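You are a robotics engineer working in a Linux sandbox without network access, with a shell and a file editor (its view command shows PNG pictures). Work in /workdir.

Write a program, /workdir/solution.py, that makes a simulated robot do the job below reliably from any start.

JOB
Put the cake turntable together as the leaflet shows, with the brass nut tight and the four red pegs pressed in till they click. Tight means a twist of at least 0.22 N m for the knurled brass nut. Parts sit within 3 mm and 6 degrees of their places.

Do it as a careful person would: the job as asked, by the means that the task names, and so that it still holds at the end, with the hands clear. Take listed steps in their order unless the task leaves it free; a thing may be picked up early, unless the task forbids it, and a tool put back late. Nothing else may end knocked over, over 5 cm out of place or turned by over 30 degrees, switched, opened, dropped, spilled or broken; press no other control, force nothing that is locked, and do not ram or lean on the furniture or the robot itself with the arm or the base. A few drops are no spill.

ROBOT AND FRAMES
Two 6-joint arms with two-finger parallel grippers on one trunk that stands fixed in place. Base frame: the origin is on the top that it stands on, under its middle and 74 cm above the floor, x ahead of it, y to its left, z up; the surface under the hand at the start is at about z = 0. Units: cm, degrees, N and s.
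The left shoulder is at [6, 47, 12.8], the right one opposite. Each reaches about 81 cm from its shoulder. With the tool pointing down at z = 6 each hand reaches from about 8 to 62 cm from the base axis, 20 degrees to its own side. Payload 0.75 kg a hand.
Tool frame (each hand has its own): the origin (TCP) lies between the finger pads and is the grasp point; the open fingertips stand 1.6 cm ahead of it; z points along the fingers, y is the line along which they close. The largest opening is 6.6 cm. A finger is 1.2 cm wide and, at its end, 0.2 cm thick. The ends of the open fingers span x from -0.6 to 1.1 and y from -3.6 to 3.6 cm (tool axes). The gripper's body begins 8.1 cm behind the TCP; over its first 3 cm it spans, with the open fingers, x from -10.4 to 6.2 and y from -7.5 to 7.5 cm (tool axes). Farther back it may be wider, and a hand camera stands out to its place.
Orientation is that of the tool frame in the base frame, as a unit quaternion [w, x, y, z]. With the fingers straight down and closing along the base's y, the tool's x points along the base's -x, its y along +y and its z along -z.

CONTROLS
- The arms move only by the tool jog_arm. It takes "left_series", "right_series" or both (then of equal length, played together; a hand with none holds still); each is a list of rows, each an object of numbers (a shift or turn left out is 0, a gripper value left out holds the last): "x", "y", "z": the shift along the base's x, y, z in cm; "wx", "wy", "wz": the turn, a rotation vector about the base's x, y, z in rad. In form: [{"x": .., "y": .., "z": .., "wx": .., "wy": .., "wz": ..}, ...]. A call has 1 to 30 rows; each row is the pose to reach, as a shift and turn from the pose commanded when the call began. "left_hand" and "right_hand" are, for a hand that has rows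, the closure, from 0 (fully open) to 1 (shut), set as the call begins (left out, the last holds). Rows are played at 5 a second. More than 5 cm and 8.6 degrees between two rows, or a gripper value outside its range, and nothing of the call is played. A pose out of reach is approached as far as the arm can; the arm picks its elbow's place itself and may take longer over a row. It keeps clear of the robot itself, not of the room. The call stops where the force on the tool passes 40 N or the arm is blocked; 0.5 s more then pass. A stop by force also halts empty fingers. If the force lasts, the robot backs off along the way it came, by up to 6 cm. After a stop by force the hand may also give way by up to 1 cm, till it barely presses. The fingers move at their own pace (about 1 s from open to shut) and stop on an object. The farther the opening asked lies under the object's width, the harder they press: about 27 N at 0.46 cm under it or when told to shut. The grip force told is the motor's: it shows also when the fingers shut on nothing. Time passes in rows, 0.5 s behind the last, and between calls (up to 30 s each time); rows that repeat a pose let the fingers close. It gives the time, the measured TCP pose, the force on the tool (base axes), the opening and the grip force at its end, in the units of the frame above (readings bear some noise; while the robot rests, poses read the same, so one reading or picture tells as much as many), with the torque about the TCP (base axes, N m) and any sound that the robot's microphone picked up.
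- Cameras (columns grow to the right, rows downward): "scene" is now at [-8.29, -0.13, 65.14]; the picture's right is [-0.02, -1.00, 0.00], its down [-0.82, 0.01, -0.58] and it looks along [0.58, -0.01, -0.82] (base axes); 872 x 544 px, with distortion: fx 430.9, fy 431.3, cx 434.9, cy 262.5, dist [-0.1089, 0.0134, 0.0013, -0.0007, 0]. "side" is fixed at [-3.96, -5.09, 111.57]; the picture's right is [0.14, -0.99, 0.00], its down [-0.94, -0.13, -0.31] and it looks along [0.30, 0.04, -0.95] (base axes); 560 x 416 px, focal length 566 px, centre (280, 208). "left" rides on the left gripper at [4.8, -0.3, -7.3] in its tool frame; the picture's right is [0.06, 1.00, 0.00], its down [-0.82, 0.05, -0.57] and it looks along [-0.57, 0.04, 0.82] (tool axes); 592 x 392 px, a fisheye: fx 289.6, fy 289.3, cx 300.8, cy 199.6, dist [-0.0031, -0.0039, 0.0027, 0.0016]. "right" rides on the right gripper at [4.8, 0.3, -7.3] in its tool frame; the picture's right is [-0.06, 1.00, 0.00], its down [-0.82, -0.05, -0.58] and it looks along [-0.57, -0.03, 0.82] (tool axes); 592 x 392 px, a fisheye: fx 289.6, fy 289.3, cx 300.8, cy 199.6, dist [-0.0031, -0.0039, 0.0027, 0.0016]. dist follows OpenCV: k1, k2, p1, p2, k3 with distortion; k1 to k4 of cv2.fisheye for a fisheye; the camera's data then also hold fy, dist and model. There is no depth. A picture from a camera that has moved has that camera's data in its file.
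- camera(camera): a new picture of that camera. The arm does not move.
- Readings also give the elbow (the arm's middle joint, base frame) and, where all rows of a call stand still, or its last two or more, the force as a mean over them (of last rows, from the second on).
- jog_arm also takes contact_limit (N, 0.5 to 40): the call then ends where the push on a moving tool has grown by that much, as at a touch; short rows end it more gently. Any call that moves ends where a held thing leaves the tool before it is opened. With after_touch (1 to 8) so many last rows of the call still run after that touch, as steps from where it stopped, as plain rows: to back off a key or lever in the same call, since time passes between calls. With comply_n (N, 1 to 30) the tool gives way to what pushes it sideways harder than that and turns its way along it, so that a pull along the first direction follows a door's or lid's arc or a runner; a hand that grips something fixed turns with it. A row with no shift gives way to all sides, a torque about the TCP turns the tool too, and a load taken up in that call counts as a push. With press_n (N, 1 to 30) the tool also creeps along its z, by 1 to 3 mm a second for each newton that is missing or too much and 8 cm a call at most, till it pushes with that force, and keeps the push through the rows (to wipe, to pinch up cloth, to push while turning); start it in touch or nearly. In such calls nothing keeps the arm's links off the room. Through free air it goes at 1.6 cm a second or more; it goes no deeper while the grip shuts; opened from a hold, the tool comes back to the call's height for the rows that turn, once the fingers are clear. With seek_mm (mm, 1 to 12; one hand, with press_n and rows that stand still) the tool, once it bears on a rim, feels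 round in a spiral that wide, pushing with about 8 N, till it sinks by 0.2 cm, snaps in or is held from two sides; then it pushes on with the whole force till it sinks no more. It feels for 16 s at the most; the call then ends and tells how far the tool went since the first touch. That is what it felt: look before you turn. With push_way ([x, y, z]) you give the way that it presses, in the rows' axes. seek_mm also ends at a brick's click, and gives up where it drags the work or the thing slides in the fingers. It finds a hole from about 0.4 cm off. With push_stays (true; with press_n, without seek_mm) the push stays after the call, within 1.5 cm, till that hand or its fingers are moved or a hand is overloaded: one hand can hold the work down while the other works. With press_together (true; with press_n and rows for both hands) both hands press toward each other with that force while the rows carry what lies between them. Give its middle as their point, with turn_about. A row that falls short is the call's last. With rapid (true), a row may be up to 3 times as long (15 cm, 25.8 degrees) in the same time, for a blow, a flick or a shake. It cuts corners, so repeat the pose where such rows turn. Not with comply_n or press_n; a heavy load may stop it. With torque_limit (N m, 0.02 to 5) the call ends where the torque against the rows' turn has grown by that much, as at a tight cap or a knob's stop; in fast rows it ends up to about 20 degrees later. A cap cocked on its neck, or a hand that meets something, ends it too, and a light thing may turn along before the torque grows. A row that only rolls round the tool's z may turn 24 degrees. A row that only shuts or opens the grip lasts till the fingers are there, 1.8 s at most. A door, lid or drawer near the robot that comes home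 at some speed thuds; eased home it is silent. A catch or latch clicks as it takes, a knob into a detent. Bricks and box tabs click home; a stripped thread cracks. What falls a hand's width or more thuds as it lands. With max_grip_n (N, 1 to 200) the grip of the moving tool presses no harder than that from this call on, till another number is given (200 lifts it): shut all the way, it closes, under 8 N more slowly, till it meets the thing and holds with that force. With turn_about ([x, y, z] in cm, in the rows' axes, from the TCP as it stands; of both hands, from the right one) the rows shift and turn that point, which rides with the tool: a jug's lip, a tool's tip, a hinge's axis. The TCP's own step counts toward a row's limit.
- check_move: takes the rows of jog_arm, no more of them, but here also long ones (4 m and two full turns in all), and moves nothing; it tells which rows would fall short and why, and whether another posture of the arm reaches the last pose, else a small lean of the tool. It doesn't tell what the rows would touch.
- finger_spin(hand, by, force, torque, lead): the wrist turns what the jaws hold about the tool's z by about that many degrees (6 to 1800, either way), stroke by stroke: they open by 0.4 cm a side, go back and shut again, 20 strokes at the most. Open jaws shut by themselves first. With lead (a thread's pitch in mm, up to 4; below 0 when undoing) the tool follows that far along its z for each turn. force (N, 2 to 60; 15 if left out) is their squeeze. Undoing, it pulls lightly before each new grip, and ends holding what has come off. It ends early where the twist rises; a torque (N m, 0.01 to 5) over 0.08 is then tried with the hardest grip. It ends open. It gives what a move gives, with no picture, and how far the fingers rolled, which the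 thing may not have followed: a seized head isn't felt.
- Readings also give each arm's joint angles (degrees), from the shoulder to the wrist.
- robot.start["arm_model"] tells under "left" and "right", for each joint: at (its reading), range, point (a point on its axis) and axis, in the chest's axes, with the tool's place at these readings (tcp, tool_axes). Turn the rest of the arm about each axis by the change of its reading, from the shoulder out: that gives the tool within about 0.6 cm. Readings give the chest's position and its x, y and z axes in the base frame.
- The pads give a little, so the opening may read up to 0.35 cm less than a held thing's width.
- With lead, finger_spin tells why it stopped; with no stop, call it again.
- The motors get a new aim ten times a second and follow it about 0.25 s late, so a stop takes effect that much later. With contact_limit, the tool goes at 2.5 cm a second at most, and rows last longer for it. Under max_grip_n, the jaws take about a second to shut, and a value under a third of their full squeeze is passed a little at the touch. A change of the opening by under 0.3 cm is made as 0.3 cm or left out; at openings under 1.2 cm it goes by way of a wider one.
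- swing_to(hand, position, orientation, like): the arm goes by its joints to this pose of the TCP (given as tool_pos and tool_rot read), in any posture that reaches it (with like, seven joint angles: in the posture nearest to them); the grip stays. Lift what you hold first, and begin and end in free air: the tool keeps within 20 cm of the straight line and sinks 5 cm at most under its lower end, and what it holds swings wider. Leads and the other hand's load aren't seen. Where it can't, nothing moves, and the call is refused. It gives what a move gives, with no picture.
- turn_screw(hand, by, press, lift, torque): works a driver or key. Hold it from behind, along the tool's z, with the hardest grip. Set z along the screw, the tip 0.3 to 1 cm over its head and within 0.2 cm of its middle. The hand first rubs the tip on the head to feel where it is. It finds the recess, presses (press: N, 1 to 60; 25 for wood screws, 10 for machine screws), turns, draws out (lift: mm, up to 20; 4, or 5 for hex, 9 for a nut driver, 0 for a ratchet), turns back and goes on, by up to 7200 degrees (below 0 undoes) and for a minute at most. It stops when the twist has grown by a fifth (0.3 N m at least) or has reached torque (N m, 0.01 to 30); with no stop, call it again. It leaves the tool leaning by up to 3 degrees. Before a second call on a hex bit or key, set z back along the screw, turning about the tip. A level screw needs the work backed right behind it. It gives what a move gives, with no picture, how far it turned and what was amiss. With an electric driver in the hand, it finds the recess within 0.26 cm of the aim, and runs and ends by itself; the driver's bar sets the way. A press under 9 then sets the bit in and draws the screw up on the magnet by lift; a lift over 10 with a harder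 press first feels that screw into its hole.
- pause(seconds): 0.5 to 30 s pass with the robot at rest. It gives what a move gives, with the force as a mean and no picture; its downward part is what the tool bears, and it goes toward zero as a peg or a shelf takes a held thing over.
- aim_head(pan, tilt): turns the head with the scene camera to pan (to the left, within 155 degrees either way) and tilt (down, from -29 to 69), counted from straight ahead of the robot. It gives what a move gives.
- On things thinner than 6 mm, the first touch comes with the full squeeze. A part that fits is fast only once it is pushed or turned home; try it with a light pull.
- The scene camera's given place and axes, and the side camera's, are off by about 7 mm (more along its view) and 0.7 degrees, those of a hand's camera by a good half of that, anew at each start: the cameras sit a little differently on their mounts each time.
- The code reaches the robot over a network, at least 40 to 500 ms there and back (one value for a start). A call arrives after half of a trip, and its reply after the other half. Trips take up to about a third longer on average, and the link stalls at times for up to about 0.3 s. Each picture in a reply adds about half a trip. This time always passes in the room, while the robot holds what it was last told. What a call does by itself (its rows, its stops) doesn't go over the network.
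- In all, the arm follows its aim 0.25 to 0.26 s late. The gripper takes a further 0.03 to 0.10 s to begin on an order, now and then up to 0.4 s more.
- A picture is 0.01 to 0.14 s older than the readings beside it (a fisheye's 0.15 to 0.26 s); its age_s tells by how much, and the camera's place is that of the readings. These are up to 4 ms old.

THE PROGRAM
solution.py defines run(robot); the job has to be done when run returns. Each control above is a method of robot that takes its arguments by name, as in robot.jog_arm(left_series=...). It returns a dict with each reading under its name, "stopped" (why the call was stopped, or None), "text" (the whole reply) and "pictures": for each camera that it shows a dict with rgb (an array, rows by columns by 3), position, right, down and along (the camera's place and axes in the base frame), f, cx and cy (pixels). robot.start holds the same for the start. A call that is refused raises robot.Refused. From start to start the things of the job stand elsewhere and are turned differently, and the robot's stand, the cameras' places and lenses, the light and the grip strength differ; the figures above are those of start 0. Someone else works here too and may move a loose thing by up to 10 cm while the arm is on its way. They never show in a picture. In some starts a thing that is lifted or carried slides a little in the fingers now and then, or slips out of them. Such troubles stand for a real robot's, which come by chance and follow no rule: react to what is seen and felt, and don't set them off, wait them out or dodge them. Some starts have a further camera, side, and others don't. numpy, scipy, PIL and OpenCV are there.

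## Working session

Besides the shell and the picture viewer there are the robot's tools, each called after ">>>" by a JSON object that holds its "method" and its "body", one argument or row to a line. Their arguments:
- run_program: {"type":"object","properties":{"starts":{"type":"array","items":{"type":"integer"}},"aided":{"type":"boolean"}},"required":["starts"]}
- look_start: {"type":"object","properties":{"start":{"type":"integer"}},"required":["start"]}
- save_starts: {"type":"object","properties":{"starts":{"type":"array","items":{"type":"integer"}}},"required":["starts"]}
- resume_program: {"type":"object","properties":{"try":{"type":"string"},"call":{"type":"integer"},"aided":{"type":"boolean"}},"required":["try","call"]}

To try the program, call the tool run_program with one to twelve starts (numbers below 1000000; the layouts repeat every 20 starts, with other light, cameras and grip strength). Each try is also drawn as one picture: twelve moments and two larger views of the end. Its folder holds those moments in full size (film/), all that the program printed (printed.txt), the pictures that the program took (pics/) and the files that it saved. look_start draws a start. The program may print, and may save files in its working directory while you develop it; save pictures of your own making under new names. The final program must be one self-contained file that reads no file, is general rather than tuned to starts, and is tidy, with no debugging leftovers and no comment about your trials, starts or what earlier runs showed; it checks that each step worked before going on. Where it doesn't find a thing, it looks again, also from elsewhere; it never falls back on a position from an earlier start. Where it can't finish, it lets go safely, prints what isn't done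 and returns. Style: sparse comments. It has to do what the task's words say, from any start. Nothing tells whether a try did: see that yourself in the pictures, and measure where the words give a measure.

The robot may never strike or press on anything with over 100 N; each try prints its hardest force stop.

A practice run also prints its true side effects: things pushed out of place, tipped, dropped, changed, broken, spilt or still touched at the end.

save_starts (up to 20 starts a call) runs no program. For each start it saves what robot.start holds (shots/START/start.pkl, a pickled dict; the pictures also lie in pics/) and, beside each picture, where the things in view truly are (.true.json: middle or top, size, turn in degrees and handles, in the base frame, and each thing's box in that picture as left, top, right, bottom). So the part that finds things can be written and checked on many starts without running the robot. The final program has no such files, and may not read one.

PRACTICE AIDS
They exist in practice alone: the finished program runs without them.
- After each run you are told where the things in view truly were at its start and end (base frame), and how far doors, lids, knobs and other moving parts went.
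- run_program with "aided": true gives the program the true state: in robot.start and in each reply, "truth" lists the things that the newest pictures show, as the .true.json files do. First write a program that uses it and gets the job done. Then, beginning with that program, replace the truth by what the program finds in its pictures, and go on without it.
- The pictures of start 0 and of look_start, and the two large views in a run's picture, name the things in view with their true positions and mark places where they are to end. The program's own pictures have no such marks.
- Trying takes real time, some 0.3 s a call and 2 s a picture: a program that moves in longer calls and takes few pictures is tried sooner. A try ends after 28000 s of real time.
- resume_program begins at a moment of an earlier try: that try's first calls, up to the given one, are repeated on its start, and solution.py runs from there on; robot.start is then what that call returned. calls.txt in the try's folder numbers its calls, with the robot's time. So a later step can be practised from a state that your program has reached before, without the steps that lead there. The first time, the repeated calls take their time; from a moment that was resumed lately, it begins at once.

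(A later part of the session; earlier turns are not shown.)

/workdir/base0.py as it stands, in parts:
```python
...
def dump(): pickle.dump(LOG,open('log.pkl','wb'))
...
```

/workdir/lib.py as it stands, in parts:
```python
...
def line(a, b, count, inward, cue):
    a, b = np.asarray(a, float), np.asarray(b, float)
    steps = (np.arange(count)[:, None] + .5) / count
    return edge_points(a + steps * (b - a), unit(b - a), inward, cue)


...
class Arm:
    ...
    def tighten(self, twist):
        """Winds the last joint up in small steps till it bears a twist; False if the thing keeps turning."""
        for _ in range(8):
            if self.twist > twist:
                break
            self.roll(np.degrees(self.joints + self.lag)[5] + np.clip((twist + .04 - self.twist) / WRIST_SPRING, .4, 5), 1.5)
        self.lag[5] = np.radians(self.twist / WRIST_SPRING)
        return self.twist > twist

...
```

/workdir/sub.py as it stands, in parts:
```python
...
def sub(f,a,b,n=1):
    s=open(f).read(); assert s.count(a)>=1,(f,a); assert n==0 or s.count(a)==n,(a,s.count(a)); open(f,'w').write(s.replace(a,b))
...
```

```bash
cd /workdir && cp -r src src_v7 && cat > /tmp/e.py <<'EOF'
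from sub import *
sub(A, """        for _ in range(8):
            if self.twist > twist:
                break
""", """        for _ in range(16):
            if self.twist > twist or self.joints[5] > np.radians(167):
                break
""")
EOF
PYTHONPATH=. python3 /tmp/e.py && cat src/a_geometry.py src/b_vision.py
```

```text
"""Assembles the cake turntable: base, eight rollers, cover, nut, spindle, platter, four pegs."""
import copy
import itertools

import cv2
import numpy as np
from scipy.spatial.transform import Rotation

X, Y, Z = np.eye(3)
DOWN = np.diag([-1.0, 1.0, -1.0])
SIDES = (1, -1)


class Failed(Exception):
    """A step could not be finished."""


def turn(axis, degrees):
    return spin(np.radians(degrees) * np.asarray(axis, float))


def spin(vector):
    return cv2.Rodrigues(np.asarray(vector, float))[0]


def rotvec(matrix):
    return Rotation.from_matrix(matrix).as_rotvec()


def frame(position=(0, 0, 0), rotation=np.eye(3)):
    pose = np.eye(4)
    pose[:3, :3], pose[:3, 3] = rotation, position
    return pose


def inverse(pose):
    return frame(-pose[:3, :3].T @ pose[:3, 3], pose[:3, :3].T)


def carry(pose, points):
    return np.asarray(points, float) @ pose[:3, :3].T + pose[:3, 3]


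def shifted(pose, by):
    return frame(pose[:3, 3] + by, pose[:3, :3])


def nudged(pose, change):
    return frame(pose[:3, 3] + change[:3], spin(change[3:]) @ pose[:3, :3])


def difference(pose, origin):
    return np.r_[pose[:3, 3] - origin[:3, 3], rotvec(pose[:3, :3] @ origin[:3, :3].T)]


def upright(position, yaw=0.0):
    return frame(position, turn(Z, yaw))


def leaning(position, heading, lean):
    """A hand that points down and, by lean, along heading; its camera is on the low side."""
    return frame(position, turn(Z, heading) @ turn(Y, -lean) @ DOWN)


def square_to(pose, heading):
    """The heading nearest to this one at which the fingers close along the pose's x."""
    return heading + wrap(yaw_of(pose) + 90 - heading, 180)


def tipped(pose):
    """The pose without its turn about its own z."""
    return frame(pose[:3, 3], turn(unit(np.cross(Z, pose[:3, 2])), tilt_of(pose)))


def yaw_of(pose):
    return float(np.degrees(np.arctan2(pose[1, 0], pose[0, 0])))


def tilt_of(pose):
    return float(np.degrees(np.arccos(np.clip(pose[2, 2], -1, 1))))


def wrap(angle, period=360.0):
    return (angle + period / 2) % period - period / 2


def length(vectors):
    return np.linalg.norm(vectors, axis=-1)


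def unit(vectors):
    return vectors / (length(vectors)[..., None] + 1e-12)


def gap(a, b):
    return float(length(a[:2, 3] - b[:2, 3]))


# An outline is an array of edge points: place, tangent, inward direction, colour cue.
ANY, BRIGHT, DARK, GREEN, TEAL, WOOD, RED, BRASS = range(8)
CUES = np.array([[.33, .33, .33], [.33, .33, .33], [-.33, -.33, -.33], [0, 1, 0], [-1, .6, .4],
                 [1, 0, -1], [1, -1, 0], [.5, .5, -1]], np.float32)


def edge_points(places, tangents, inward, cue):
    places = np.atleast_2d(places)
    return np.hstack([places, np.broadcast_to(tangents, places.shape),
                      np.broadcast_to(inward, places.shape), np.full((len(places), 1), cue)])


def line(a, b, count, inward, cue):
    a, b = np.asarray(a, float), np.asarray(b, float)
    steps = (np.arange(count)[:, None] + .5) / count
    return edge_points(a + steps * (b - a), unit(b - a), inward, cue)


def radials(count):
    angles = (np.arange(count) + .5) * 2 * np.pi / count
    return np.c_[np.cos(angles), np.sin(angles), np.zeros(count)]


def cylinder(radius, low, high):
    return np.vstack([radius * radials(32) + z * Z for z in (low, high)])


def ring(radius, centre, count, cue):
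    out = radials(count)
    return edge_points(centre + radius * out, np.cross(Z, out), -out, cue)


def moved(edges, pose):
    rotation = pose[:3, :3].T
    return np.hstack([carry(pose, edges[:, :3]), edges[:, 3:6] @ rotation, edges[:, 6:9] @ rotation, edges[:, 9:]])


def around(edges, count):
    return np.vstack([moved(edges, upright((0, 0, 0), 360 * k / count)) for k in range(count)])


def silhouette(profile, eye, cue, count, per_cm=5):
    """Outline of a convex turned body; its profile runs (radius, z) from the top down."""
    profile = np.asarray(profile, float)
    slopes = np.diff(profile, axis=0)
    normals = np.vstack([[0, 1], unit(np.c_[-slopes[:, 1], slopes[:, 0]]), [0, -1]])
    out, parts = radials(count), []
    for (radius, z), above, below in zip(profile, normals, normals[1:]):
        places = radius * out + z * Z
        faces = [n[0] * out + n[1] * Z for n in (above, below)]
        front = [((eye - places) * face).sum(1) > 0 for face in faces]
        parts.append(edge_points(places, np.cross(Z, out), -faces[0] - faces[1], cue)[front[0] != front[1]])
    for a, b, normal in zip(profile, profile[1:], normals[1:]):
        cosine = (normal[0] * a[0] - normal[1] * (eye[2] - a[1])) / (normal[0] * length(eye[:2]) + 1e-9)
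        if abs(cosine) < 1:
            for angle in np.arctan2(eye[1], eye[0]) + np.array([1, -1]) * np.arccos(cosine):
                way = np.array([np.cos(angle), np.sin(angle), 0])
                parts.append(line(a[0] * way + a[1] * Z, b[0] * way + b[1] * Z, int(length(b - a) * per_cm),
                                  -normal[0] * way - normal[1] * Z, cue))
    return np.vstack(parts)


def unhidden(edges, eye, radius, low, high, pose=np.eye(4)):
    """The edge points whose line of sight misses a cylinder."""
    back = inverse(pose)
    start = carry(back, edges[:, :3])
    way = carry(back, eye) - start
    ends = (np.array([[low], [high]]) - start[:, 2]) / np.where(abs(way[:, 2]) < 1e-9, 1e-9, way[:, 2])
    first, last = np.maximum(ends.min(0), 0), np.minimum(ends.max(0), 1)
    nearest = np.clip(-(start * way)[:, :2].sum(1) / ((way[:, :2] ** 2).sum(1) + 1e-9), first, last)
    return edges[(first >= last) | (length(start[:, :2] + nearest[:, None] * way[:, :2]) > radius)]


def sample(image, pixels):
    flat = np.asarray(pixels, np.float32).reshape(pixels.shape[0], -1, 2)
    values = cv2.remap(image, flat, None, cv2.INTER_LINEAR, borderMode=cv2.BORDER_REPLICATE)
    return values.reshape(pixels.shape[:-1] + image.shape[2:])


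class Fit:
    """A pose found in a picture, with how many edge points were in view and what share agreed."""

    def __init__(self, pose, seen=0, share=0.0, doubt=None):
        self.pose, self.seen, self.share, self.doubt = pose, seen, share, doubt

    def good(self, share=.55, seen=30):
        return self.share >= share and self.seen >= seen


def best_of(fits):
    return max(fits, key=lambda fit: fit.share * fit.seen / (fit.seen + 12))


class View:
    def __init__(self, picture):
        axes = np.array([picture[k] for k in ('right', 'down', 'along')], float).T
        self.pose = frame(picture['position'], spin(rotvec(axes)))
        self.focal = np.array([picture['f'], picture.get('fy', picture['f'])])
        self.centre = np.array([picture['cx'], picture['cy']])
        self.fisheye = picture.get('model') == 'fisheye'
        self.dist = np.r_[picture.get('dist', ()), np.zeros(5)]
        self.rgb = cv2.GaussianBlur(np.asarray(picture['rgb'], np.float32), (0, 0), .6)
        self.log = np.log(self.rgb + 14)
        self.blind = np.ones(self.rgb.shape[:2], np.float32)
        self.blind[3:-3, 3:-3] = 0

    def lens(self, points):
        x, y, z = points[..., 0], points[..., 1], points[..., 2]
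        k = self.dist
        if self.fisheye:
            radius = np.hypot(x, y) + 1e-9
            angle = np.arctan2(radius, z)
            a2 = angle * angle
            gain = angle * (1 + a2 * (k[0] + a2 * (k[1] + a2 * (k[2] + a2 * k[3])))) / radius
            return np.stack([x * gain, y * gain], -1) * self.focal + self.centre
        x, y = np.clip(x / np.maximum(z, 1e-3), -1.6, 1.6), np.clip(y / np.maximum(z, 1e-3), -1.6, 1.6)
        r2 = x * x + y * y
        gain = 1 + r2 * (k[0] + r2 * (k[1] + r2 * k[4]))
        return np.stack([x * gain + 2 * k[2] * x * y + k[3] * (r2 + 2 * x * x),
                         y * gain + 2 * k[3] * x * y + k[2] * (r2 + 2 * y * y)], -1) * self.focal + self.centre

    def project(self, points):
        return self.lens((np.asarray(points, float) - self.pose[:3, 3]) @ self.pose[:3, :3])

    def rays(self):
        """Each pixel's direction in a fisheye's own axes."""
        rows, columns = np.indices(self.blind.shape)
        offset = (np.stack([columns, rows], -1) - self.centre) / self.focal
        angle = length(offset)
        return np.dstack([unit(offset) * np.sin(angle)[..., None], np.cos(angle)]).astype(np.float32)

    def linear(self):
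        """The view in linear light, where blur does not move an edge toward its dark side."""
        view = copy.copy(self)
        view.rgb = 255 * (self.rgb / 255) ** 2.2
        return view

    def visible(self, points):
        return sample(self.blind, self.project(points)[:, None])[:, 0] < .1

    def colours(self, points):
        """Log colours at those of the points that are in view."""
        return sample(self.log, self.project(points)[:, None])[:, 0][self.visible(points)]

    def hide(self, pose, *hulls):
        """Leaves out the parts of the picture that convex bodies cover."""
        self.blind = self.blind.copy()
        for hull in hulls:
            cv2.fillConvexPoly(self.blind, cv2.convexHull(self.project(carry(pose, hull)).round().astype(np.int32)), 1)

    def edges(self, shape, pose):
        """A shape's edge points in the world, with their pixels and inward normals."""
        edges = moved(shape(carry(inverse(pose), self.pose[:3, 3])), pose)
        pixels = self.project(edges[:, :3])
        normals = unit(self.project(edges[:, :3] + .01 * edges[:, 3:6]) - pixels)[:, ::-1] * [1, -1]
        inward = self.project(edges[:, :3] + .01 * edges[:, 6:9]) - pixels
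        normals *= np.where((normals * inward).sum(1) < 0, -1, 1)[:, None]
        return edges[:, :3], pixels, normals, edges[:, 9].astype(int)

    def matches(self, shape, pose, reach):
        """For each visible edge point, the nearest fitting step in colour along its normal."""
        points, pixels, normals, cues = self.edges(shape, pose)
        keep = sample(self.blind, pixels[:, None])[:, 0] < .1
        points, pixels, normals, cues = points[keep], pixels[keep], normals[keep], cues[keep]
        if not len(points):
            return points, pixels, normals, np.zeros(0, bool)
        steps = np.arange(-reach - 1.5, reach + 1.6, .5)
        grid = pixels[:, None] + steps[:, None] * normals[:, None]
        along = normals[:, None, ::-1] * [1, -1]
        colours = sum(sample(self.rgb, grid + k * along) for k in (-1, 0, 1)) / 3
        change = np.log((colours[:, 5:-1] + 14) / (colours[:, 1:-5] + 14))
        strength = np.where(cues[:, None] == ANY, .6 * length(change), np.einsum('nkc,nc->nk', change, CUES[cues]))
        strength *= sample(self.blind, grid[:, 3:-3]) < .5
        steps, rows = steps[3:-3], np.arange(len(points))
        padded = np.pad(strength, ((0, 0), (1, 1)), constant_values=9)
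        peaks = (strength >= padded[:, :-2]) & (strength >= padded[:, 2:])
        best = np.argmax(peaks * np.sqrt(np.clip(strength, 0, .6)) * (1 - .5 * (steps / reach) ** 2), 1)
        slope = np.einsum('nkc,nc->nk', colours[:, 4:-2] - colours[:, 2:-4],
                          colours[rows, best + 5] - colours[rows, best + 1])
        weight = np.maximum(slope, 0) ** 3 * (abs(steps - steps[best, None]) < 1.3) + 1e-9
        offsets = (weight * steps).sum(1) / weight.sum(1)
        return points, pixels + offsets[:, None] * normals, normals, peaks[rows, best] & (strength[rows, best] > .05)

    def refine(self, shape, pose, spread, prior=None, reaches=(6, 4, 3, 2.5)):
        """Robust fit of a shape's pose; spread is the prior's width in cm (3) and degrees (3)."""
        prior = pose if prior is None else prior
        stiffness = 1 / (np.asarray(spread, float) * np.r_[1, 1, 1, np.radians([1, 1, 1])]) ** 2
        for reach in reaches:
            points, targets, normals, found = self.matches(shape, pose, reach)
            if found.sum() < 6:
                return Fit(pose, len(points))
            own = carry(inverse(pose), points)
            for _ in range(3):
                points = carry(pose, own)
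                misses = ((self.project(points) - targets) * normals).sum(1)
                pull = np.stack([((self.project(points + 1e-3 * axis) - targets) * normals).sum(1) - misses
                                 for axis in (X, Y, Z)], 1) / 1e-3
                jacobian = np.hstack([pull, np.cross(points - pose[:3, 3], pull)])
                weights = found / (1 + (misses / (.35 * reach)) ** 2) ** 2
                weighted = jacobian.T * weights
                doubt = np.linalg.inv(weighted @ jacobian + np.diag(stiffness))
                pose = nudged(pose, -doubt @ (weighted @ misses + stiffness * difference(pose, prior)))
        return Fit(pose, len(points), float(np.mean(found & (abs(misses) < 1.0))), doubt)

    def search(self, shape, pose, span, spread, yaws=(0,), tries=4):
        """Best fit within span (cm along x, y, z) of a pose."""
        distance = length(pose[:3, 3] - self.pose[:3, 3])
        step = max(2.5 * distance / self.focal[0], np.sqrt(span[0] * span[1]) / 14)
        blur = step * self.focal[0] / distance
        axes = [np.arange(-(s // d), s // d + 1) * d for s, d in zip(span, (step, step, 2.5 * step))]
        shifts = np.stack(np.meshgrid(*axes), -1).reshape(-1, 3)
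        soft = cv2.GaussianBlur(self.log, (0, 0), .4 * blur)
        options = []
        for yaw in yaws:
            start = frame(pose[:3, 3], turn(Z, yaw) @ pose[:3, :3])
            points, _, normals, cues = self.edges(shape, start)
            chosen = np.random.default_rng(0).permutation(len(points))[:140]
            pixels = self.project(points[chosen] + shifts[:, None])
            across = .7 * blur * normals[chosen]
            change = sample(soft, pixels + across) - sample(soft, pixels - across)
            strength = np.einsum('gnc,nc->gn', change, CUES[cues[chosen]])
            strength = np.where(cues[chosen] == ANY, .6 * abs(strength), strength)
            seen = sample(self.blind, pixels) < .1
            scores = (np.clip(strength, -.1, .25) * seen).sum(1) / (seen.sum(1) + 12)
            options += [(scores[k], shifted(start, shifts[k])) for k in np.argsort(-scores)[:40]]
        starts = []
        for _, start in sorted(options, key=lambda option: -option[0]):
            if len(starts) < tries and all(length(difference(start, s) * [1, 1, .4, 0, 0, 6]) > 2.2 * step for s in starts):
                starts.append(start)
        reaches = (max(6, 1.8 * blur), max(5, blur), 4, 3, 2.5)
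        return best_of(self.refine(shape, start, spread, pose, reaches) for start in starts)

    def hunt(self, shape, pose, span, yaws=(0,)):
        """Best fit of a thing that may lie at any tilt near a pose."""
        fits = []
        for tilt in [np.eye(3)] + [turn(axis, angle) for angle in (10, 25) for axis in radials(6)]:
            start = frame(pose[:3, 3], tilt @ pose[:3, :3])
            fits.append(self.search(shape, start, span, (3, 3, 3, 8, 8, 3 + np.ptp(yaws)), yaws, tries=2))
            if fits[-1].good(.85):
                break
        return best_of(fits)

    def peaks(self, cue, z, kernel, count=3, scale=3):
        """Places at a height where a colour cue best matches a kernel, a function of x and y."""
        xs, ys = np.arange(2, 66, 1 / scale), np.arange(-58, 62, 1 / scale)
        pixels = self.project(np.stack(np.broadcast_arrays(xs[:, None], ys, z), -1))
        near = np.arange(-24 * scale, 24 * scale + 1) / scale
        weights = kernel(near[:, None], near[None]).astype(np.float32)
        for sign in (1, -1):
            weights[weights * sign > 0] /= abs(weights[weights * sign > 0].sum())
        response = cv2.filter2D(sample(cue, pixels), -1, weights, borderType=cv2.BORDER_REPLICATE)
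        response[sample(self.blind, pixels) > .1] = -9
        places = []
        for _ in range(count):
            i, j = np.unravel_index(response.argmax(), response.shape)
            places.append(np.array([xs[i], ys[j], z]))
            cv2.circle(response, (int(j), int(i)), 3 * scale, -9, -1)
        return places
```

```bash
cd /workdir && cat src/c_shapes.py src/d_survey.py; cat build.py
```

```text
# Sizes in cm. A part's frame lies in its top face; a roller's in its middle, x along the axle.
MAT = 1.4
BASE_TOP, BASE_RADIUS, POCKET_RING, POST = 7.4, 9.7, 7.37, 2.43
POST_RADIUS, POST_BORE = 1.4, .615
RACK_TOP, RACK_PITCH, AXLE_DEPTH = 3.8, 4.7, .3
STAND_TOP, STAND_PITCH = 3.05, 4.6
COVER_PLATE, HUB_RADIUS, HUB = .28, 2.58, 1.1
NUT_RADIUS, NUT_BORE, NUT = 2.22, 1.48, 1.2
PLATTER_RADIUS, PLATTER, SLAB, PEG_RING, PLATTER_TOP = 11.0, 2.6, .6, 6.66, 11.3
CIRCLES = (2.5, 5.0, 8.226, 10.036)
PEG_RADIUS, PEG_HEAD, PEG = .9, 1.45, 2.2
SPINDLE_RADIUS, SPINDLE, SPINDLE_TOP = .6, 3.8, 3.8
AXLE_ALONG_X = frame(rotation=turn(Y, 90))


def pocket_edges(cue):
    parts = [line((-.75, t * 1.806, 0), (.75, t * 1.806, 0), 4, t * Y, cue) for t in SIDES]
    parts += [line((s * 1.604, -.28, 0), (s * 1.604, .28, 0), 2, s * X, cue) for s in SIDES]
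    for s, t in itertools.product(SIDES, SIDES):
        parts.append(line((s * .827, t * .45, 0), (s * .827, t * 1.75, 0), 3, s * X, cue))
        parts.append(line((s * .92, t * .333, 0), (s * 1.55, t * .333, 0), 2, t * Y, cue))
    return np.vstack(parts)


def pocket(k):
    return upright((0, 0, 0), 45 * k) @ frame((POCKET_RING, 0, -AXLE_DEPTH))


def rack_slot(k):
    return frame((0, (3.5 - k) * RACK_PITCH, -AXLE_DEPTH))


def stand_slot(k):
    """Slot 0 holds the spindle, slots 1 to 4 the pegs."""
    return frame((0, (k - 2) * STAND_PITCH, PEG_HEAD if k else 2.55))


def peg_hole(k):
    return upright((0, 0, 0), 45 + 90 * k) @ frame((PEG_RING, 0, 0))


BASE_POCKETS = around(moved(pocket_edges(GREEN), frame((POCKET_RING, 0, 0))), 8)
RACK_POCKETS = np.vstack([moved(pocket_edges(WOOD), frame(rack_slot(k)[:3, 3] * Y)) for k in range(8)])
WINDOWS = around(np.vstack([line((POCKET_RING + s * .96, -1.7, 0), (POCKET_RING + s * .96, 1.7, 0), 5, s * X, DARK) for s in SIDES]
                           + [line((POCKET_RING - .8, t * 1.8, 0), (POCKET_RING + .8, t * 1.8, 0), 3, t * Y, DARK) for t in SIDES]), 8)


def clear_of_rollers(edges, eye, seats):
    for seat in seats:
        edges = unhidden(edges, eye, 1.66, -.76, .76, seat @ AXLE_ALONG_X)
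    return edges


def facing(edges, eye):
    """Which of a top face's edges show the wall below them."""
    return ((eye - edges[:, :3]) * edges[:, 6:9]).sum(1) < 0


def base_shape(eye, filled=()):
    rim = ring(BASE_RADIUS, 0, 110, TEAL)
    rim[facing(rim, eye), 9] = GREEN
    edges = clear_of_rollers(np.vstack([rim, BASE_POCKETS]), eye, [pocket(k) for k in filled])
    return np.vstack([unhidden(edges, eye, 1.55, 0, POST), ring(POST_BORE, POST * Z, 14, DARK)])


def board(half_x, half_y, height, eye):
    parts = []
    for s in SIDES:
        parts.append(line((s * half_x, -half_y, 0), (s * half_x, half_y, 0), int(3 * half_y), -s * X, WOOD))
        parts.append(line((-half_x, s * half_y, 0), (half_x, s * half_y, 0), 8, -s * Y, WOOD))
    edges = np.vstack(parts)
    edges[facing(edges, eye), 2] = -height
    return edges


def rack_shape(eye, filled=range(8)):
    pockets = RACK_POCKETS.copy()
    pockets[:, 9] = BRIGHT
    edges = np.vstack([board(2.31, 19.05, RACK_TOP - MAT, eye), pockets])
    return clear_of_rollers(edges, eye, [rack_slot(k) for k in filled])


def roller_shape(eye):
    own = carry(inverse(AXLE_ALONG_X), eye)
    wheel = silhouette([(1.45, .7), (1.6, .55), (1.6, -.55), (1.45, -.7)], own, ANY, 56, 8)
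    axle = unhidden(silhouette([(.28, 1.5), (.28, -1.5)], own, ANY, 12, 6), own, 1.62, -.78, .78)
    return moved(np.vstack([unhidden(wheel, own, .3, -1.5, 1.5), axle]), AXLE_ALONG_X)


def sunk_roller(eye):
    edges = roller_shape(eye)
    return edges[edges[:, 2] > AXLE_DEPTH + .05]


def peg_shape(eye):
    return silhouette([(PEG_RADIUS - .08, 0), (PEG_RADIUS, -.08), (PEG_RADIUS, -PEG_HEAD)], eye, RED, 36, 7)


def held_peg(eye):
    """With the near edge of its top face, which tells how the peg has tipped."""
    top = ring(PEG_RADIUS - .07, 0, 36, GREEN)
    return np.vstack([peg_shape(eye), top[unit(top[:, :3]) @ unit(eye * [1, 1, 0]) > .6]])


def spindle_shape(eye, showing=SPINDLE):
    edges = silhouette([(.43, 0), (SPINDLE_RADIUS, -.17), (SPINDLE_RADIUS, .17 - SPINDLE), (.43, -SPINDLE)], eye, ANY, 28, 7)
    return edges[edges[:, 2] > -showing - .01]


def held_spindle(eye):
    edges = spindle_shape(eye)
    return np.vstack([edges[edges[:, 2] < -.01], ring(.42, 0, 28, BRIGHT)])


def stand_shape(eye, filled=range(5)):
    edges = board(1.6, 11.2, STAND_TOP - MAT, eye)
    parts = []
    for k in filled:
        seat = stand_slot(k)
        own = carry(inverse(seat), eye)
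        edges = unhidden(edges, eye, PEG_RADIUS + .1 if k else SPINDLE_RADIUS + .1, -3, 0, seat)
        parts.append(moved(peg_shape(own) if k else spindle_shape(own, 1.2), seat))
    return np.vstack([edges] + parts)


def cover_shape(eye, cue=DARK):
    edges = np.vstack([ring(BASE_RADIUS, 0, 110, DARK), WINDOWS])
    edges[facing(edges, eye), 2] = -COVER_PLATE
    edges[:, 9] = cue
    return np.vstack([unhidden(edges, eye, HUB_RADIUS + .1, 0, HUB), ring(1.49, HUB * Z, 16, ANY),
                      ring(HUB_RADIUS, HUB * Z, 16, ANY)])


def post_shape(eye, nut=False, spindle=False):
    """What stands out of the cover's middle, in the cover's frame."""
    top = POST - COVER_PLATE
    if nut:
        edges = silhouette([(NUT_RADIUS, HUB + NUT), (NUT_RADIUS, HUB)], eye, BRASS, 64)
    else:
        edges = np.vstack([silhouette([(POST_RADIUS, top), (POST_RADIUS, HUB)], eye, ANY, 44),
                           unhidden(silhouette([(HUB_RADIUS, HUB), (HUB_RADIUS, 0)], eye, ANY, 40, 3), eye, 1.5, HUB, top)])
    if not spindle:
        return np.vstack([edges, ring(POST_BORE, top * Z, 28, DARK)])
    seat = frame((SPINDLE_TOP - COVER_PLATE) * Z)
    return np.vstack([unhidden(edges, eye, SPINDLE_RADIUS + .1, -SPINDLE, 0, seat),
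                      moved(spindle_shape(carry(inverse(seat), eye), SPINDLE_TOP - POST - .2), seat)])


def covered_shape(eye, nut=False, spindle=False):
    """The cover as it lies on the base, with the rollers in its windows."""
    seats = [frame(-COVER_PLATE * Z) @ pocket(k) for k in range(8)]
    rim = ring(BASE_RADIUS, 0, 150, ANY)
    rim[facing(rim, eye), 2] = -COVER_PLATE
    wheels = np.vstack([moved(sunk_roller(carry(inverse(seat), eye)), seat) for seat in seats])
    wheels[:, 9] = BRIGHT
    edges = np.vstack([clear_of_rollers(rim, eye, seats), wheels[wheels[:, 2] > .15][::3]])
    return np.vstack([unhidden(edges, eye, HUB_RADIUS + .1, 0, HUB + NUT + spindle), post_shape(eye, nut, spindle)])


def nut_face(eye):
    outer = ring(NUT_RADIUS, 0, 56, BRASS)
    return np.vstack([outer[~facing(outer, eye)], ring(NUT_BORE, 0, 36, ANY)])


def nut_shape(eye):
    upper, lower = ring(NUT_BORE, 0, 36, BRASS), ring(NUT_BORE, -NUT * Z, 36, BRASS)
    inner = np.vstack([upper, lower]) * np.r_[np.ones(6), -np.ones(3), 1]
    other = np.where(inner[:, 2] < 0, 0, -NUT)
    through = inner[:, :3] + (eye - inner[:, :3]) * ((other - inner[:, 2]) / (eye[2] - inner[:, 2]))[:, None]
    return np.vstack([silhouette([(NUT_RADIUS, 0), (NUT_RADIUS, -NUT)], eye, BRASS, 56),
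                      inner[length(through[:, :2]) < NUT_BORE]])


def platter_rim(eye):
    rim = ring(PLATTER_RADIUS, 0, 110, BRIGHT)
    rim[facing(rim, eye), 2] = -SLAB
    return np.vstack([rim, ring(.664, 0, 20, DARK)])


def platter_marks(eye, pegs=()):
    """The peg holes and the pegs in them, which alone show how the platter is turned."""
    seats = [peg_hole(k) @ frame(PEG_HEAD * Z) for k in pegs]
    return np.vstack([ring(.4, peg_hole(k)[:3, 3], 16, DARK) for k in range(4) if k not in pegs]
                     + [moved(peg_shape(carry(inverse(seat), eye)), seat)[::3] for seat in seats])


def platter_shape(eye, pegs=()):
    return np.vstack([platter_rim(eye), platter_marks(eye, pegs)])


def platter_face(eye, pegs=()):
    """The rim and the engraved circles, as they show from close by."""
    circles = [ring(radius + s * .056, 0, int(6 * radius), cue) for radius in CIRCLES for s, cue in ((1, DARK), (-1, BRIGHT))]
    edges = np.vstack([platter_rim(eye)] + circles)
    for k in pegs:
        edges = unhidden(edges, eye, PEG_RADIUS + .1, -.1, PEG_HEAD + .1, peg_hole(k))
    return edges


def finger_shape(opening):
    """Silhouette of both fingers, in a frame between their tips."""
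    parts = []
    for s in SIDES:
        near, far = np.array([.5, s * (opening / 2 - .03), 0]), np.array([-.49, s * (opening / 2 - .03), 0])
        back, out = np.array([-.367, s * .104, -1]), np.array([.194, s * .457, -1])
        parts += [line(near - .08 * X, far + .08 * X, 14, s * Y, ANY),
                  line(far + .1 * back, far + 3 * back, 16, s * Y, ANY),
                  line(near + s * .17 * Y + .2 * out, near + s * .17 * Y + 2.5 * out, 16, -X, ANY)]
    edges = np.vstack(parts)
    edges[:, 9] = DARK
    return edges


def hand_hulls(opening):
    """Corner points of convex pieces of the hand, in the fingertips' frame."""
    hulls = []
    for s in SIDES:
        rows = [(0, .5, -.5, .25), (3.5, 1.2, -1.8, 1.9), (4, 2, -2, 4.2), (9.7, 2.4, -3, 4.2)]
        corners = [[(x, s * (opening / 2 + y), -back) for x in (near, far) for y in (0, out)] for back, near, far, out in rows]
        hulls += [np.vstack(corners[:2]), np.vstack(corners[2:])]
    for xs, y in (((5.8, -10.8), 2.5), ((2.6, -3.4), 7.5)):
        hulls.append(np.array(list(itertools.product(xs, (y, -y), (-9.7, -14)))))
    return hulls


def hand_points(opening):
    """Points all over the hand, and along its camera's view of the fingertips."""
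    return np.vstack([(hull[:, None] * share + hull * (1 - share)).reshape(-1, 3)
                      for hull in hand_hulls(opening) for share in (.5, .75)] + [np.linspace((4.4, 0, -8.9), (2.3, 0, -1), 8)])


class Part:
    """A part: its outline, convex pieces that cover it, its width in a grip, how it can shift there."""

    def __init__(self, name, shape, hulls, width, shift=(.15, .1, .12, 1, 1.5, 1)):
        self.name, self.shape, self.hulls, self.width, self.shift = name, shape, hulls, width, shift


ROLLER_PART = Part('roller', roller_shape, [carry(AXLE_ALONG_X, cylinder(*size)) for size in ((1.75, -.85, .85), (.38, -1.6, 1.6))],
                   1.4, (.4, .15, .3, 2, .1, 2))
NUT_PART = Part('nut', nut_shape, [cylinder(.5, -NUT - .1, .1) + 1.88 * way for way in radials(24)], 2 * NUT_RADIUS, (.4, .15, .3, .5, .8, .5))
SPINDLE_PART = Part('spindle', held_spindle, [cylinder(SPINDLE_RADIUS + .1, -SPINDLE - .1, .1)], 2 * SPINDLE_RADIUS)
PEG_PART = Part('peg', held_peg, [cylinder(PEG_RADIUS + .1, -PEG_HEAD - .1, .1), cylinder(.45, -PEG - .1, 0)],
                2 * PEG_RADIUS, (.3, .1, .3, 1, 3, 1))
COVER_PART = Part('cover', lambda eye: cover_shape(eye, ANY), [], 2 * HUB_RADIUS)
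PLATTER_PART = Part('platter', platter_shape, [], .95)


def disc_kernel(inner, outer, rim):
    def kernel(x, y):
        radius = np.hypot(x, y)
        return 1.0 * ((radius >= inner) & (radius < outer)) - ((radius > outer + .3 * rim) & (radius < outer + 1.3 * rim))
    return kernel


def board_kernel(half_x, half_y, yaw):
    def kernel(x, y):
        c, s = np.cos(np.radians(yaw)), np.sin(np.radians(yaw))
        beyond = np.maximum(abs(c * x + s * y) - half_x, abs(c * y - s * x) - half_y)
        return 1.0 * (beyond < 0) - ((beyond > .4) & (beyond < 1.8))
    return kernel


def peg_row_kernel(yaw):
    def kernel(x, y):
        spots = [carry(upright((0, 0, 0), yaw) @ stand_slot(k), (0, 0, 0)) for k in range(1, 5)]
        radius = np.min([np.hypot(x - spot[0], y - spot[1]) for spot in spots], 0)
        return 1.0 * (radius < .9) - ((radius > 1.3) & (radius < 2.1))
    return kernel


SEARCHES = {
    'base': (TEAL, [(0, disc_kernel(0, 9.5, 2))], np.arange(-20, 25, 5), (1.2, 1.2, 0)),
    'cover': (DARK, [(0, disc_kernel(0, 9.5, 1.5))], np.arange(-20, 25, 5), (1.2, 1.2, 0)),
    'platter': (BRIGHT, [(0, disc_kernel(0, 10.8, 1.5))], np.arange(-45, 45, 6), (1.2, 1.2, 0)),
    'nut': (BRASS, [(0, disc_kernel(1.4, 2.3, 1))], (0,), (.8, .8, 0)),
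    'rack': (WOOD, [(a, board_kernel(2.4, 18.8, a)) for a in (0, 4, -4, 8, -8, 12, -12)], (-1.5, 0, 1.5), (1.2, 7, 0)),
    'stand': (RED, [(a, peg_row_kernel(a)) for a in (0, 6, -6, 12, -12)], (-2, 0, 2), (1.2, 5.5, 0))}


def find_level(view, name, shape, z):
    """Searches the whole table for a part or rack that stands level at a known height."""
    cue, kernels, yaws, span = SEARCHES[name]
    spread = (5, 5, .3, .5, .5, .1 if name == 'nut' else 40)
    fits = []
    for widen in (0, 3.5):
        for yaw, kernel in kernels:
            for place in view.peaks(view.log @ CUES[cue], z, kernel, 5):
                fits.append(view.search(shape, upright(place, yaw), np.add(span, (widen, widen, 0)), spread, yaws, tries=3))
                if fits[-1].good(.9):
                    return fits[-1]
        if best_of(fits).good(.7):
            break
    return best_of(fits)


def find_askew(view, name, shape, z):
    """Searches the whole table for a loose part that lies on top of something or leans on it."""
    cue, [(_, kernel)], yaws, _ = SEARCHES[name]
    return best_of(view.hunt(shape, upright(place), (2.5, 2.5, 1.5), yaws[::2])
                   for up in (1, 4, 7) for place in view.peaks(view.log @ CUES[cue], z + up, kernel, 2))
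"""build.py final            -> tidy solution.py
   build.py dev [x.py] [try_dir state_name]  -> practice solution.py (x.py may override STEPS/experiment)"""
import sys,glob,re,base64,zlib
src=''.join(open(f).read() for f in sorted(glob.glob('src/*.py')))
clean=''.join(l for l in src.splitlines(True) if not l.rstrip().endswith('#dev'))
open('lib.py','w').write(clean)
if sys.argv[1]=='final': open('solution.py','w').write(clean)
else:
    out=src+'\n\n'+open('dev.py').read()
    for a in sys.argv[2:]:
        if a.endswith('.py'): out+='\n\n'+open(a).read()
        elif a.endswith('.pkl'): out+='\n_STATE='+repr(base64.b64encode(zlib.compress(open(a,'rb').read())))+'\n'
    open('solution.py','w').write(out)
```

```bash
cd /workdir && grep -n '.\{121,\}' src/*.py | grep -v '#dev$' | awk -F: '{l=$0; sub(/^[^:]*:[^:]*:/,"",l); print $1":"$2":"length(l)}' | tr '\n' ' '; which black ruff yapf autopep8 2>/dev/null; python3 -c "import black" 2>&1 | tail -1
```

```text
src/b_vision.py:230:124 src/c_shapes.py:46:131 src/c_shapes.py:47:135 src/c_shapes.py:108:125 src/c_shapes.py:143:124 src/c_shapes.py:195:126 src/c_shapes.py:221:127 src/c_shapes.py:231:127 src/c_shapes.py:241:132 src/c_shapes.py:243:143 src/d_survey.py:6:122 src/d_survey.py:43:124 src/e_arm.py:37:122 src/e_arm.py:107:134 src/e_arm.py:270:125 src/e_arm.py:342:132 src/e_arm.py:346:124 src/f_job.py:39:123 src/f_job.py:55:136 src/f_job.py:119:133 src/f_job.py:179:126 src/f_job.py:181:126 src/f_job.py:194:125 src/f_job.py:362:129 src/f_job.py:423:130 src/f_job.py:450:122 src/f_job.py:496:124 src/f_job.py:513:138 src/f_job.py:534:138 src/f_job.py:548:133 src/f_job.py:579:127 src/f_job.py:595:130 src/f_job.py:619:138 src/f_job.py:636:125 src/f_job.py:660:122 src/f_job.py:701:131 src/f_job.py:727:121 src/f_job.py:769:134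 src/f_job.py:778:145 src/f_job.py:813:137 src/f_job.py:829:137 ModuleNotFoundError: No module named 'black'
```

View /workdir/start0/pics/000_scene.png

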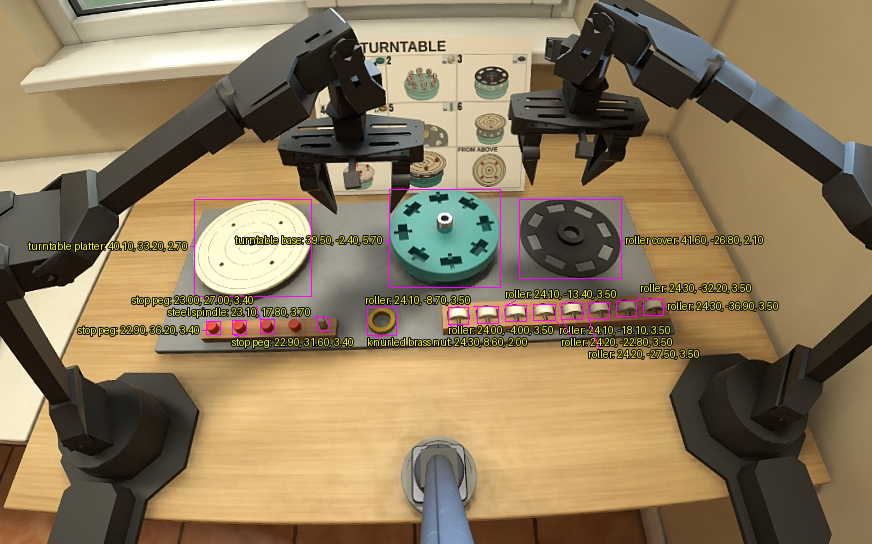

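```bash
cd /workdir && cat > /tmp/wrap.py <<'EOF'
import ast,glob,io,tokenize,re
LIM=120
def split(line):
    """break a physical line inside brackets, at the shallowest comma / keyword"""
    best=None; stack=[]; q=None
    cands=[]
    for i,ch in enumerate(line):
        if q:
            if ch==q: q=None
            continue
        if ch in '\'"': q=ch; continue
        if ch in '([{': stack.append(i)
        elif ch in ')]}':
            if stack: stack.pop()
        elif ch==' ' and stack and i<=LIM:
            rest=line[i+1:]
            kind=0 if re.match(r'(for|if) ',rest) else 1 if line[i-1]==',' else 2 if re.match(r'(and|or|\+|-) ',rest) else None
            if kind is not None:
                ind=stack[-1]+1
                if ind+len(rest)<=LIM: cands.append((len(stack),kind,-i,ind))
    if not cands: return None
    d,k,i,ind=min(cands); i=-i
    return [line[:i],' '*ind+line[i+1:]]
for f in sorted(glob.glob('src/*.py')):
    s=open(f).read(); out=[]
    for n,l in enumerate(s.split('\n')):
        if len(l)>LIM and not l.endswith('#dev'):
            r=split(l)
            if r: print(f[4],n+1); print('\n'.join(r)); out+=r; continue
            print('CANNOT',f[4],n+1,l)
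        out.append(l)
    t='\n'.join(out)
    assert ast.dump(ast.parse(s))==ast.dump(ast.parse(t))
    open(f,'w').write(t)
EOF
python3 /tmp/wrap.py
```

```text
b 230
            if len(starts) < tries and all(length(difference(start, s) * [1, 1, .4, 0, 0, 6]) > 2.2 * step
                                           for s in starts):
c 46
WINDOWS = around(np.vstack([line((POCKET_RING + s * .96, -1.7, 0), (POCKET_RING + s * .96, 1.7, 0), 5, s * X, DARK)
                            for s in SIDES]
c 47
                           + [line((POCKET_RING - .8, t * 1.8, 0), (POCKET_RING + .8, t * 1.8, 0), 3, t * Y, DARK)
                              for t in SIDES]), 8)
c 108
    edges = silhouette([(.43, 0), (SPINDLE_RADIUS, -.17), (SPINDLE_RADIUS, .17 - SPINDLE), (.43, -SPINDLE)], eye, ANY,
                       28, 7)
c 143
                           unhidden(silhouette([(HUB_RADIUS, HUB), (HUB_RADIUS, 0)], eye, ANY, 40, 3), eye, 1.5, HUB,
                                    top)])
c 195
    circles = [ring(radius + s * .056, 0, int(6 * radius), cue) for radius in CIRCLES
               for s, cue in ((1, DARK), (-1, BRIGHT))]
c 221
        corners = [[(x, s * (opening / 2 + y), -back) for x in (near, far) for y in (0, out)]
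                   for back, near, far, out in rows]
c 231
                      for hull in hand_hulls(opening) for share in (.5, .75)] + [np.linspace((4.4, 0, -8.9),
                                                                                             (2.3, 0, -1), 8)])
c 241
ROLLER_PART = Part('roller', roller_shape,
                   [carry(AXLE_ALONG_X, cylinder(*size)) for size in ((1.75, -.85, .85), (.38, -1.6, 1.6))],
c 243
NUT_PART = Part('nut', nut_shape, [cylinder(.5, -NUT - .1, .1) + 1.88 * way for way in radials(24)], 2 * NUT_RADIUS,
                (.4, .15, .3, .5, .8, .5))
d 6
        return 1.0 * ((radius >= inner) & (radius < outer)) - ((radius > outer + .3 * rim) & (radius < outer
                                                                                              + 1.3 * rim))
d 43
                fits.append(view.search(shape, upright(place, yaw), np.add(span, (widen, widen, 0)), spread, yaws,
                                        tries=3))
e 37
        return self.shoulder[1] < 0 and (6.5
                                         - self.upper * np.sin(lift)) * np.sin(waist) + 4 * np.cos(waist) > ELBOW_ROOM
CANNOT e 107         return self.chain.slack(pose) > slack and elbow < 153 and 20 < bend < 121 and abs(roll) < 166 and not self.chain.cramped(pose)
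e 270
            self.roll(np.degrees(self.joints + self.lag)[5] + np.clip((twist + .04 - self.twist) / WRIST_SPRING, .4, 5),
                      1.5)
e 342
        fit = view.search(shape, guess, (span, span, min(1.5 * up, 2)), spread,
                          yaws) if span else view.refine(shape, guess, spread)
e 346
            known = np.linalg.inv(np.linalg.inv(before) + np.linalg.inv(fit.doubt[2:5, 2:5])
                                  - np.diag(1 / np.diag(before)))
f 39
            home = frame((arm.pose[0, 3], .8 * side, 19), arm.pose[:3, :3]) if level else frame((29, .96 * side, 22),
                                                                                                DOWN)
f 55
                arm.travel(leaning((26, .4 * arm.chain.shoulder[1], 30), arm.heading(40 * X), 35), self.clear + 3,
                           opening=FULL_OPENING)
f 119
                                    (.05, .05, .01, .01, .01,
                                     2), reaches=(6, 4, 2.5)) for yaw in sorted(range(-42, 46, 3), key=abs))
f 179
        base, rack, stand = (self.where(arm, name)
                             for name in ('cover' if 'cover' in self.done else 'base', 'rack', 'stand'))
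f 181
                  'rack': [at(rack @ rack_slot(k), 2.4, RACK_TOP + 1.3 * (k in self.in_rack))
                           for k in np.arange(0, 7.1, .5)],
f 194
        return float(np.maximum(length(points[..., :2] - things[:, :2]) - things[:, 2],
                                points[..., 2] - things[:, 3]).min())
CANNOT f 362         """Lowers a part that meets its hole's rim depth above its place, feeling for the hole if need be; tells what is left."""
f 423
            return leaning((rack @ rack_slot(slot))[:3, 3], square_to(rack, heading),
                           lean) @ frame((0, 0, -.6 - abs(lean) / 130))
CANNOT f 450         """The left arm fills the pockets that the right one would have to stretch for, as long as it reaches the rack."""
CANNOT f 496             if length(miss[:2]) < .08 + .015 * step and abs(miss[2]) < .4 and np.degrees(length(miss[3:])) < 2 + .25 * step:
f 513
            view = self.approach(arm, 'cover', lambda pose: tipped(pose) @ leaning((.15 + lean / 115) * Z, first,
                                                                                   lean) @ frame(-.15 * X),
f 534
        seat = frame((*cover[:2, 3] + (watcher.seen['base'] - self.shared(arm, 'base'))[:2, 3],
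                      watcher.seen['base'][2, 3] + COVER_PLATE),
f 548
        return natural + max(range(-105, 106, 15),
                             key=lambda skew: min(self.room(things, grasp(pose, natural + skew), opening), 1.5)
f 579
        goal, held = self.aim(arm, 'cover', lambda cover,
                              held: self.standing(carry(cover, (HUB + NUT) * Z), heading, 0, held),
f 595
            fit = arm.inspect(view, nut_face, inverse(view.hand) @ upright(self.nut[:3, 3]), (.6, .6, .6, .5, .5, .1),
                              (1, 1, .6))
f 619
            self.approach(arm, 'cover', lambda cover: self.nut_grasp(shifted(cover, (HUB + NUT + .8) * Z), heading),
                          (5, 1), FULL_OPENING)
f 636
            arm.settle(self.nut_grasp(self.nut, yaw_of(arm.pose) + 180, min(.9, high + NUT - .32)), (.08, .12, 1.2),
                       tries=4)
f 660
        view.hide(cover @ frame((SPINDLE_TOP - COVER_PLATE) * Z),
                  cylinder(SPINDLE_RADIUS + .15, POST - SPINDLE_TOP, .15))
f 701
        self.approach(arm, 'platter', lambda pose: self.rim_grasp(pose, heading, 30) @ frame(-4 * Z), (8, 3, 0), 4,
                      (.2, .15, 1.5))
f 727
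        goal = self.line_up(arm, 'cover', [frame(rotation=turn(X, droop)) @ arm.held for droop in (0, -5, 5)], home,
                            1.5)
f 769
        fit = view.search(lambda eye: platter_face(eye, self.in_platter), self.where(arm, 'platter'), (.6, .6, 1),
                          (1, 1, 1, 4, 4, 1))
f 778
        self.approach(arm, 'platter', lambda platter: leaning(carry(platter @ peg_hole(k), (PEG_HEAD + .8) * Z),
                                                              heading, lean) @ frame(-.4 * X),
f 813
        goal, arm.held = self.aim(arm, 'platter', home, PEG - PEG_HEAD + .3, .04,
                                  lambda eye: ring(.4, peg_hole(k)[:3, 3], 28, DARK), .8)
f 829
        seen = self.seated(arm, 'platter', lambda view,
                           platter: self.sits(view, peg_shape, platter @ peg_hole(k) @ frame(PEG_HEAD * Z)))
```

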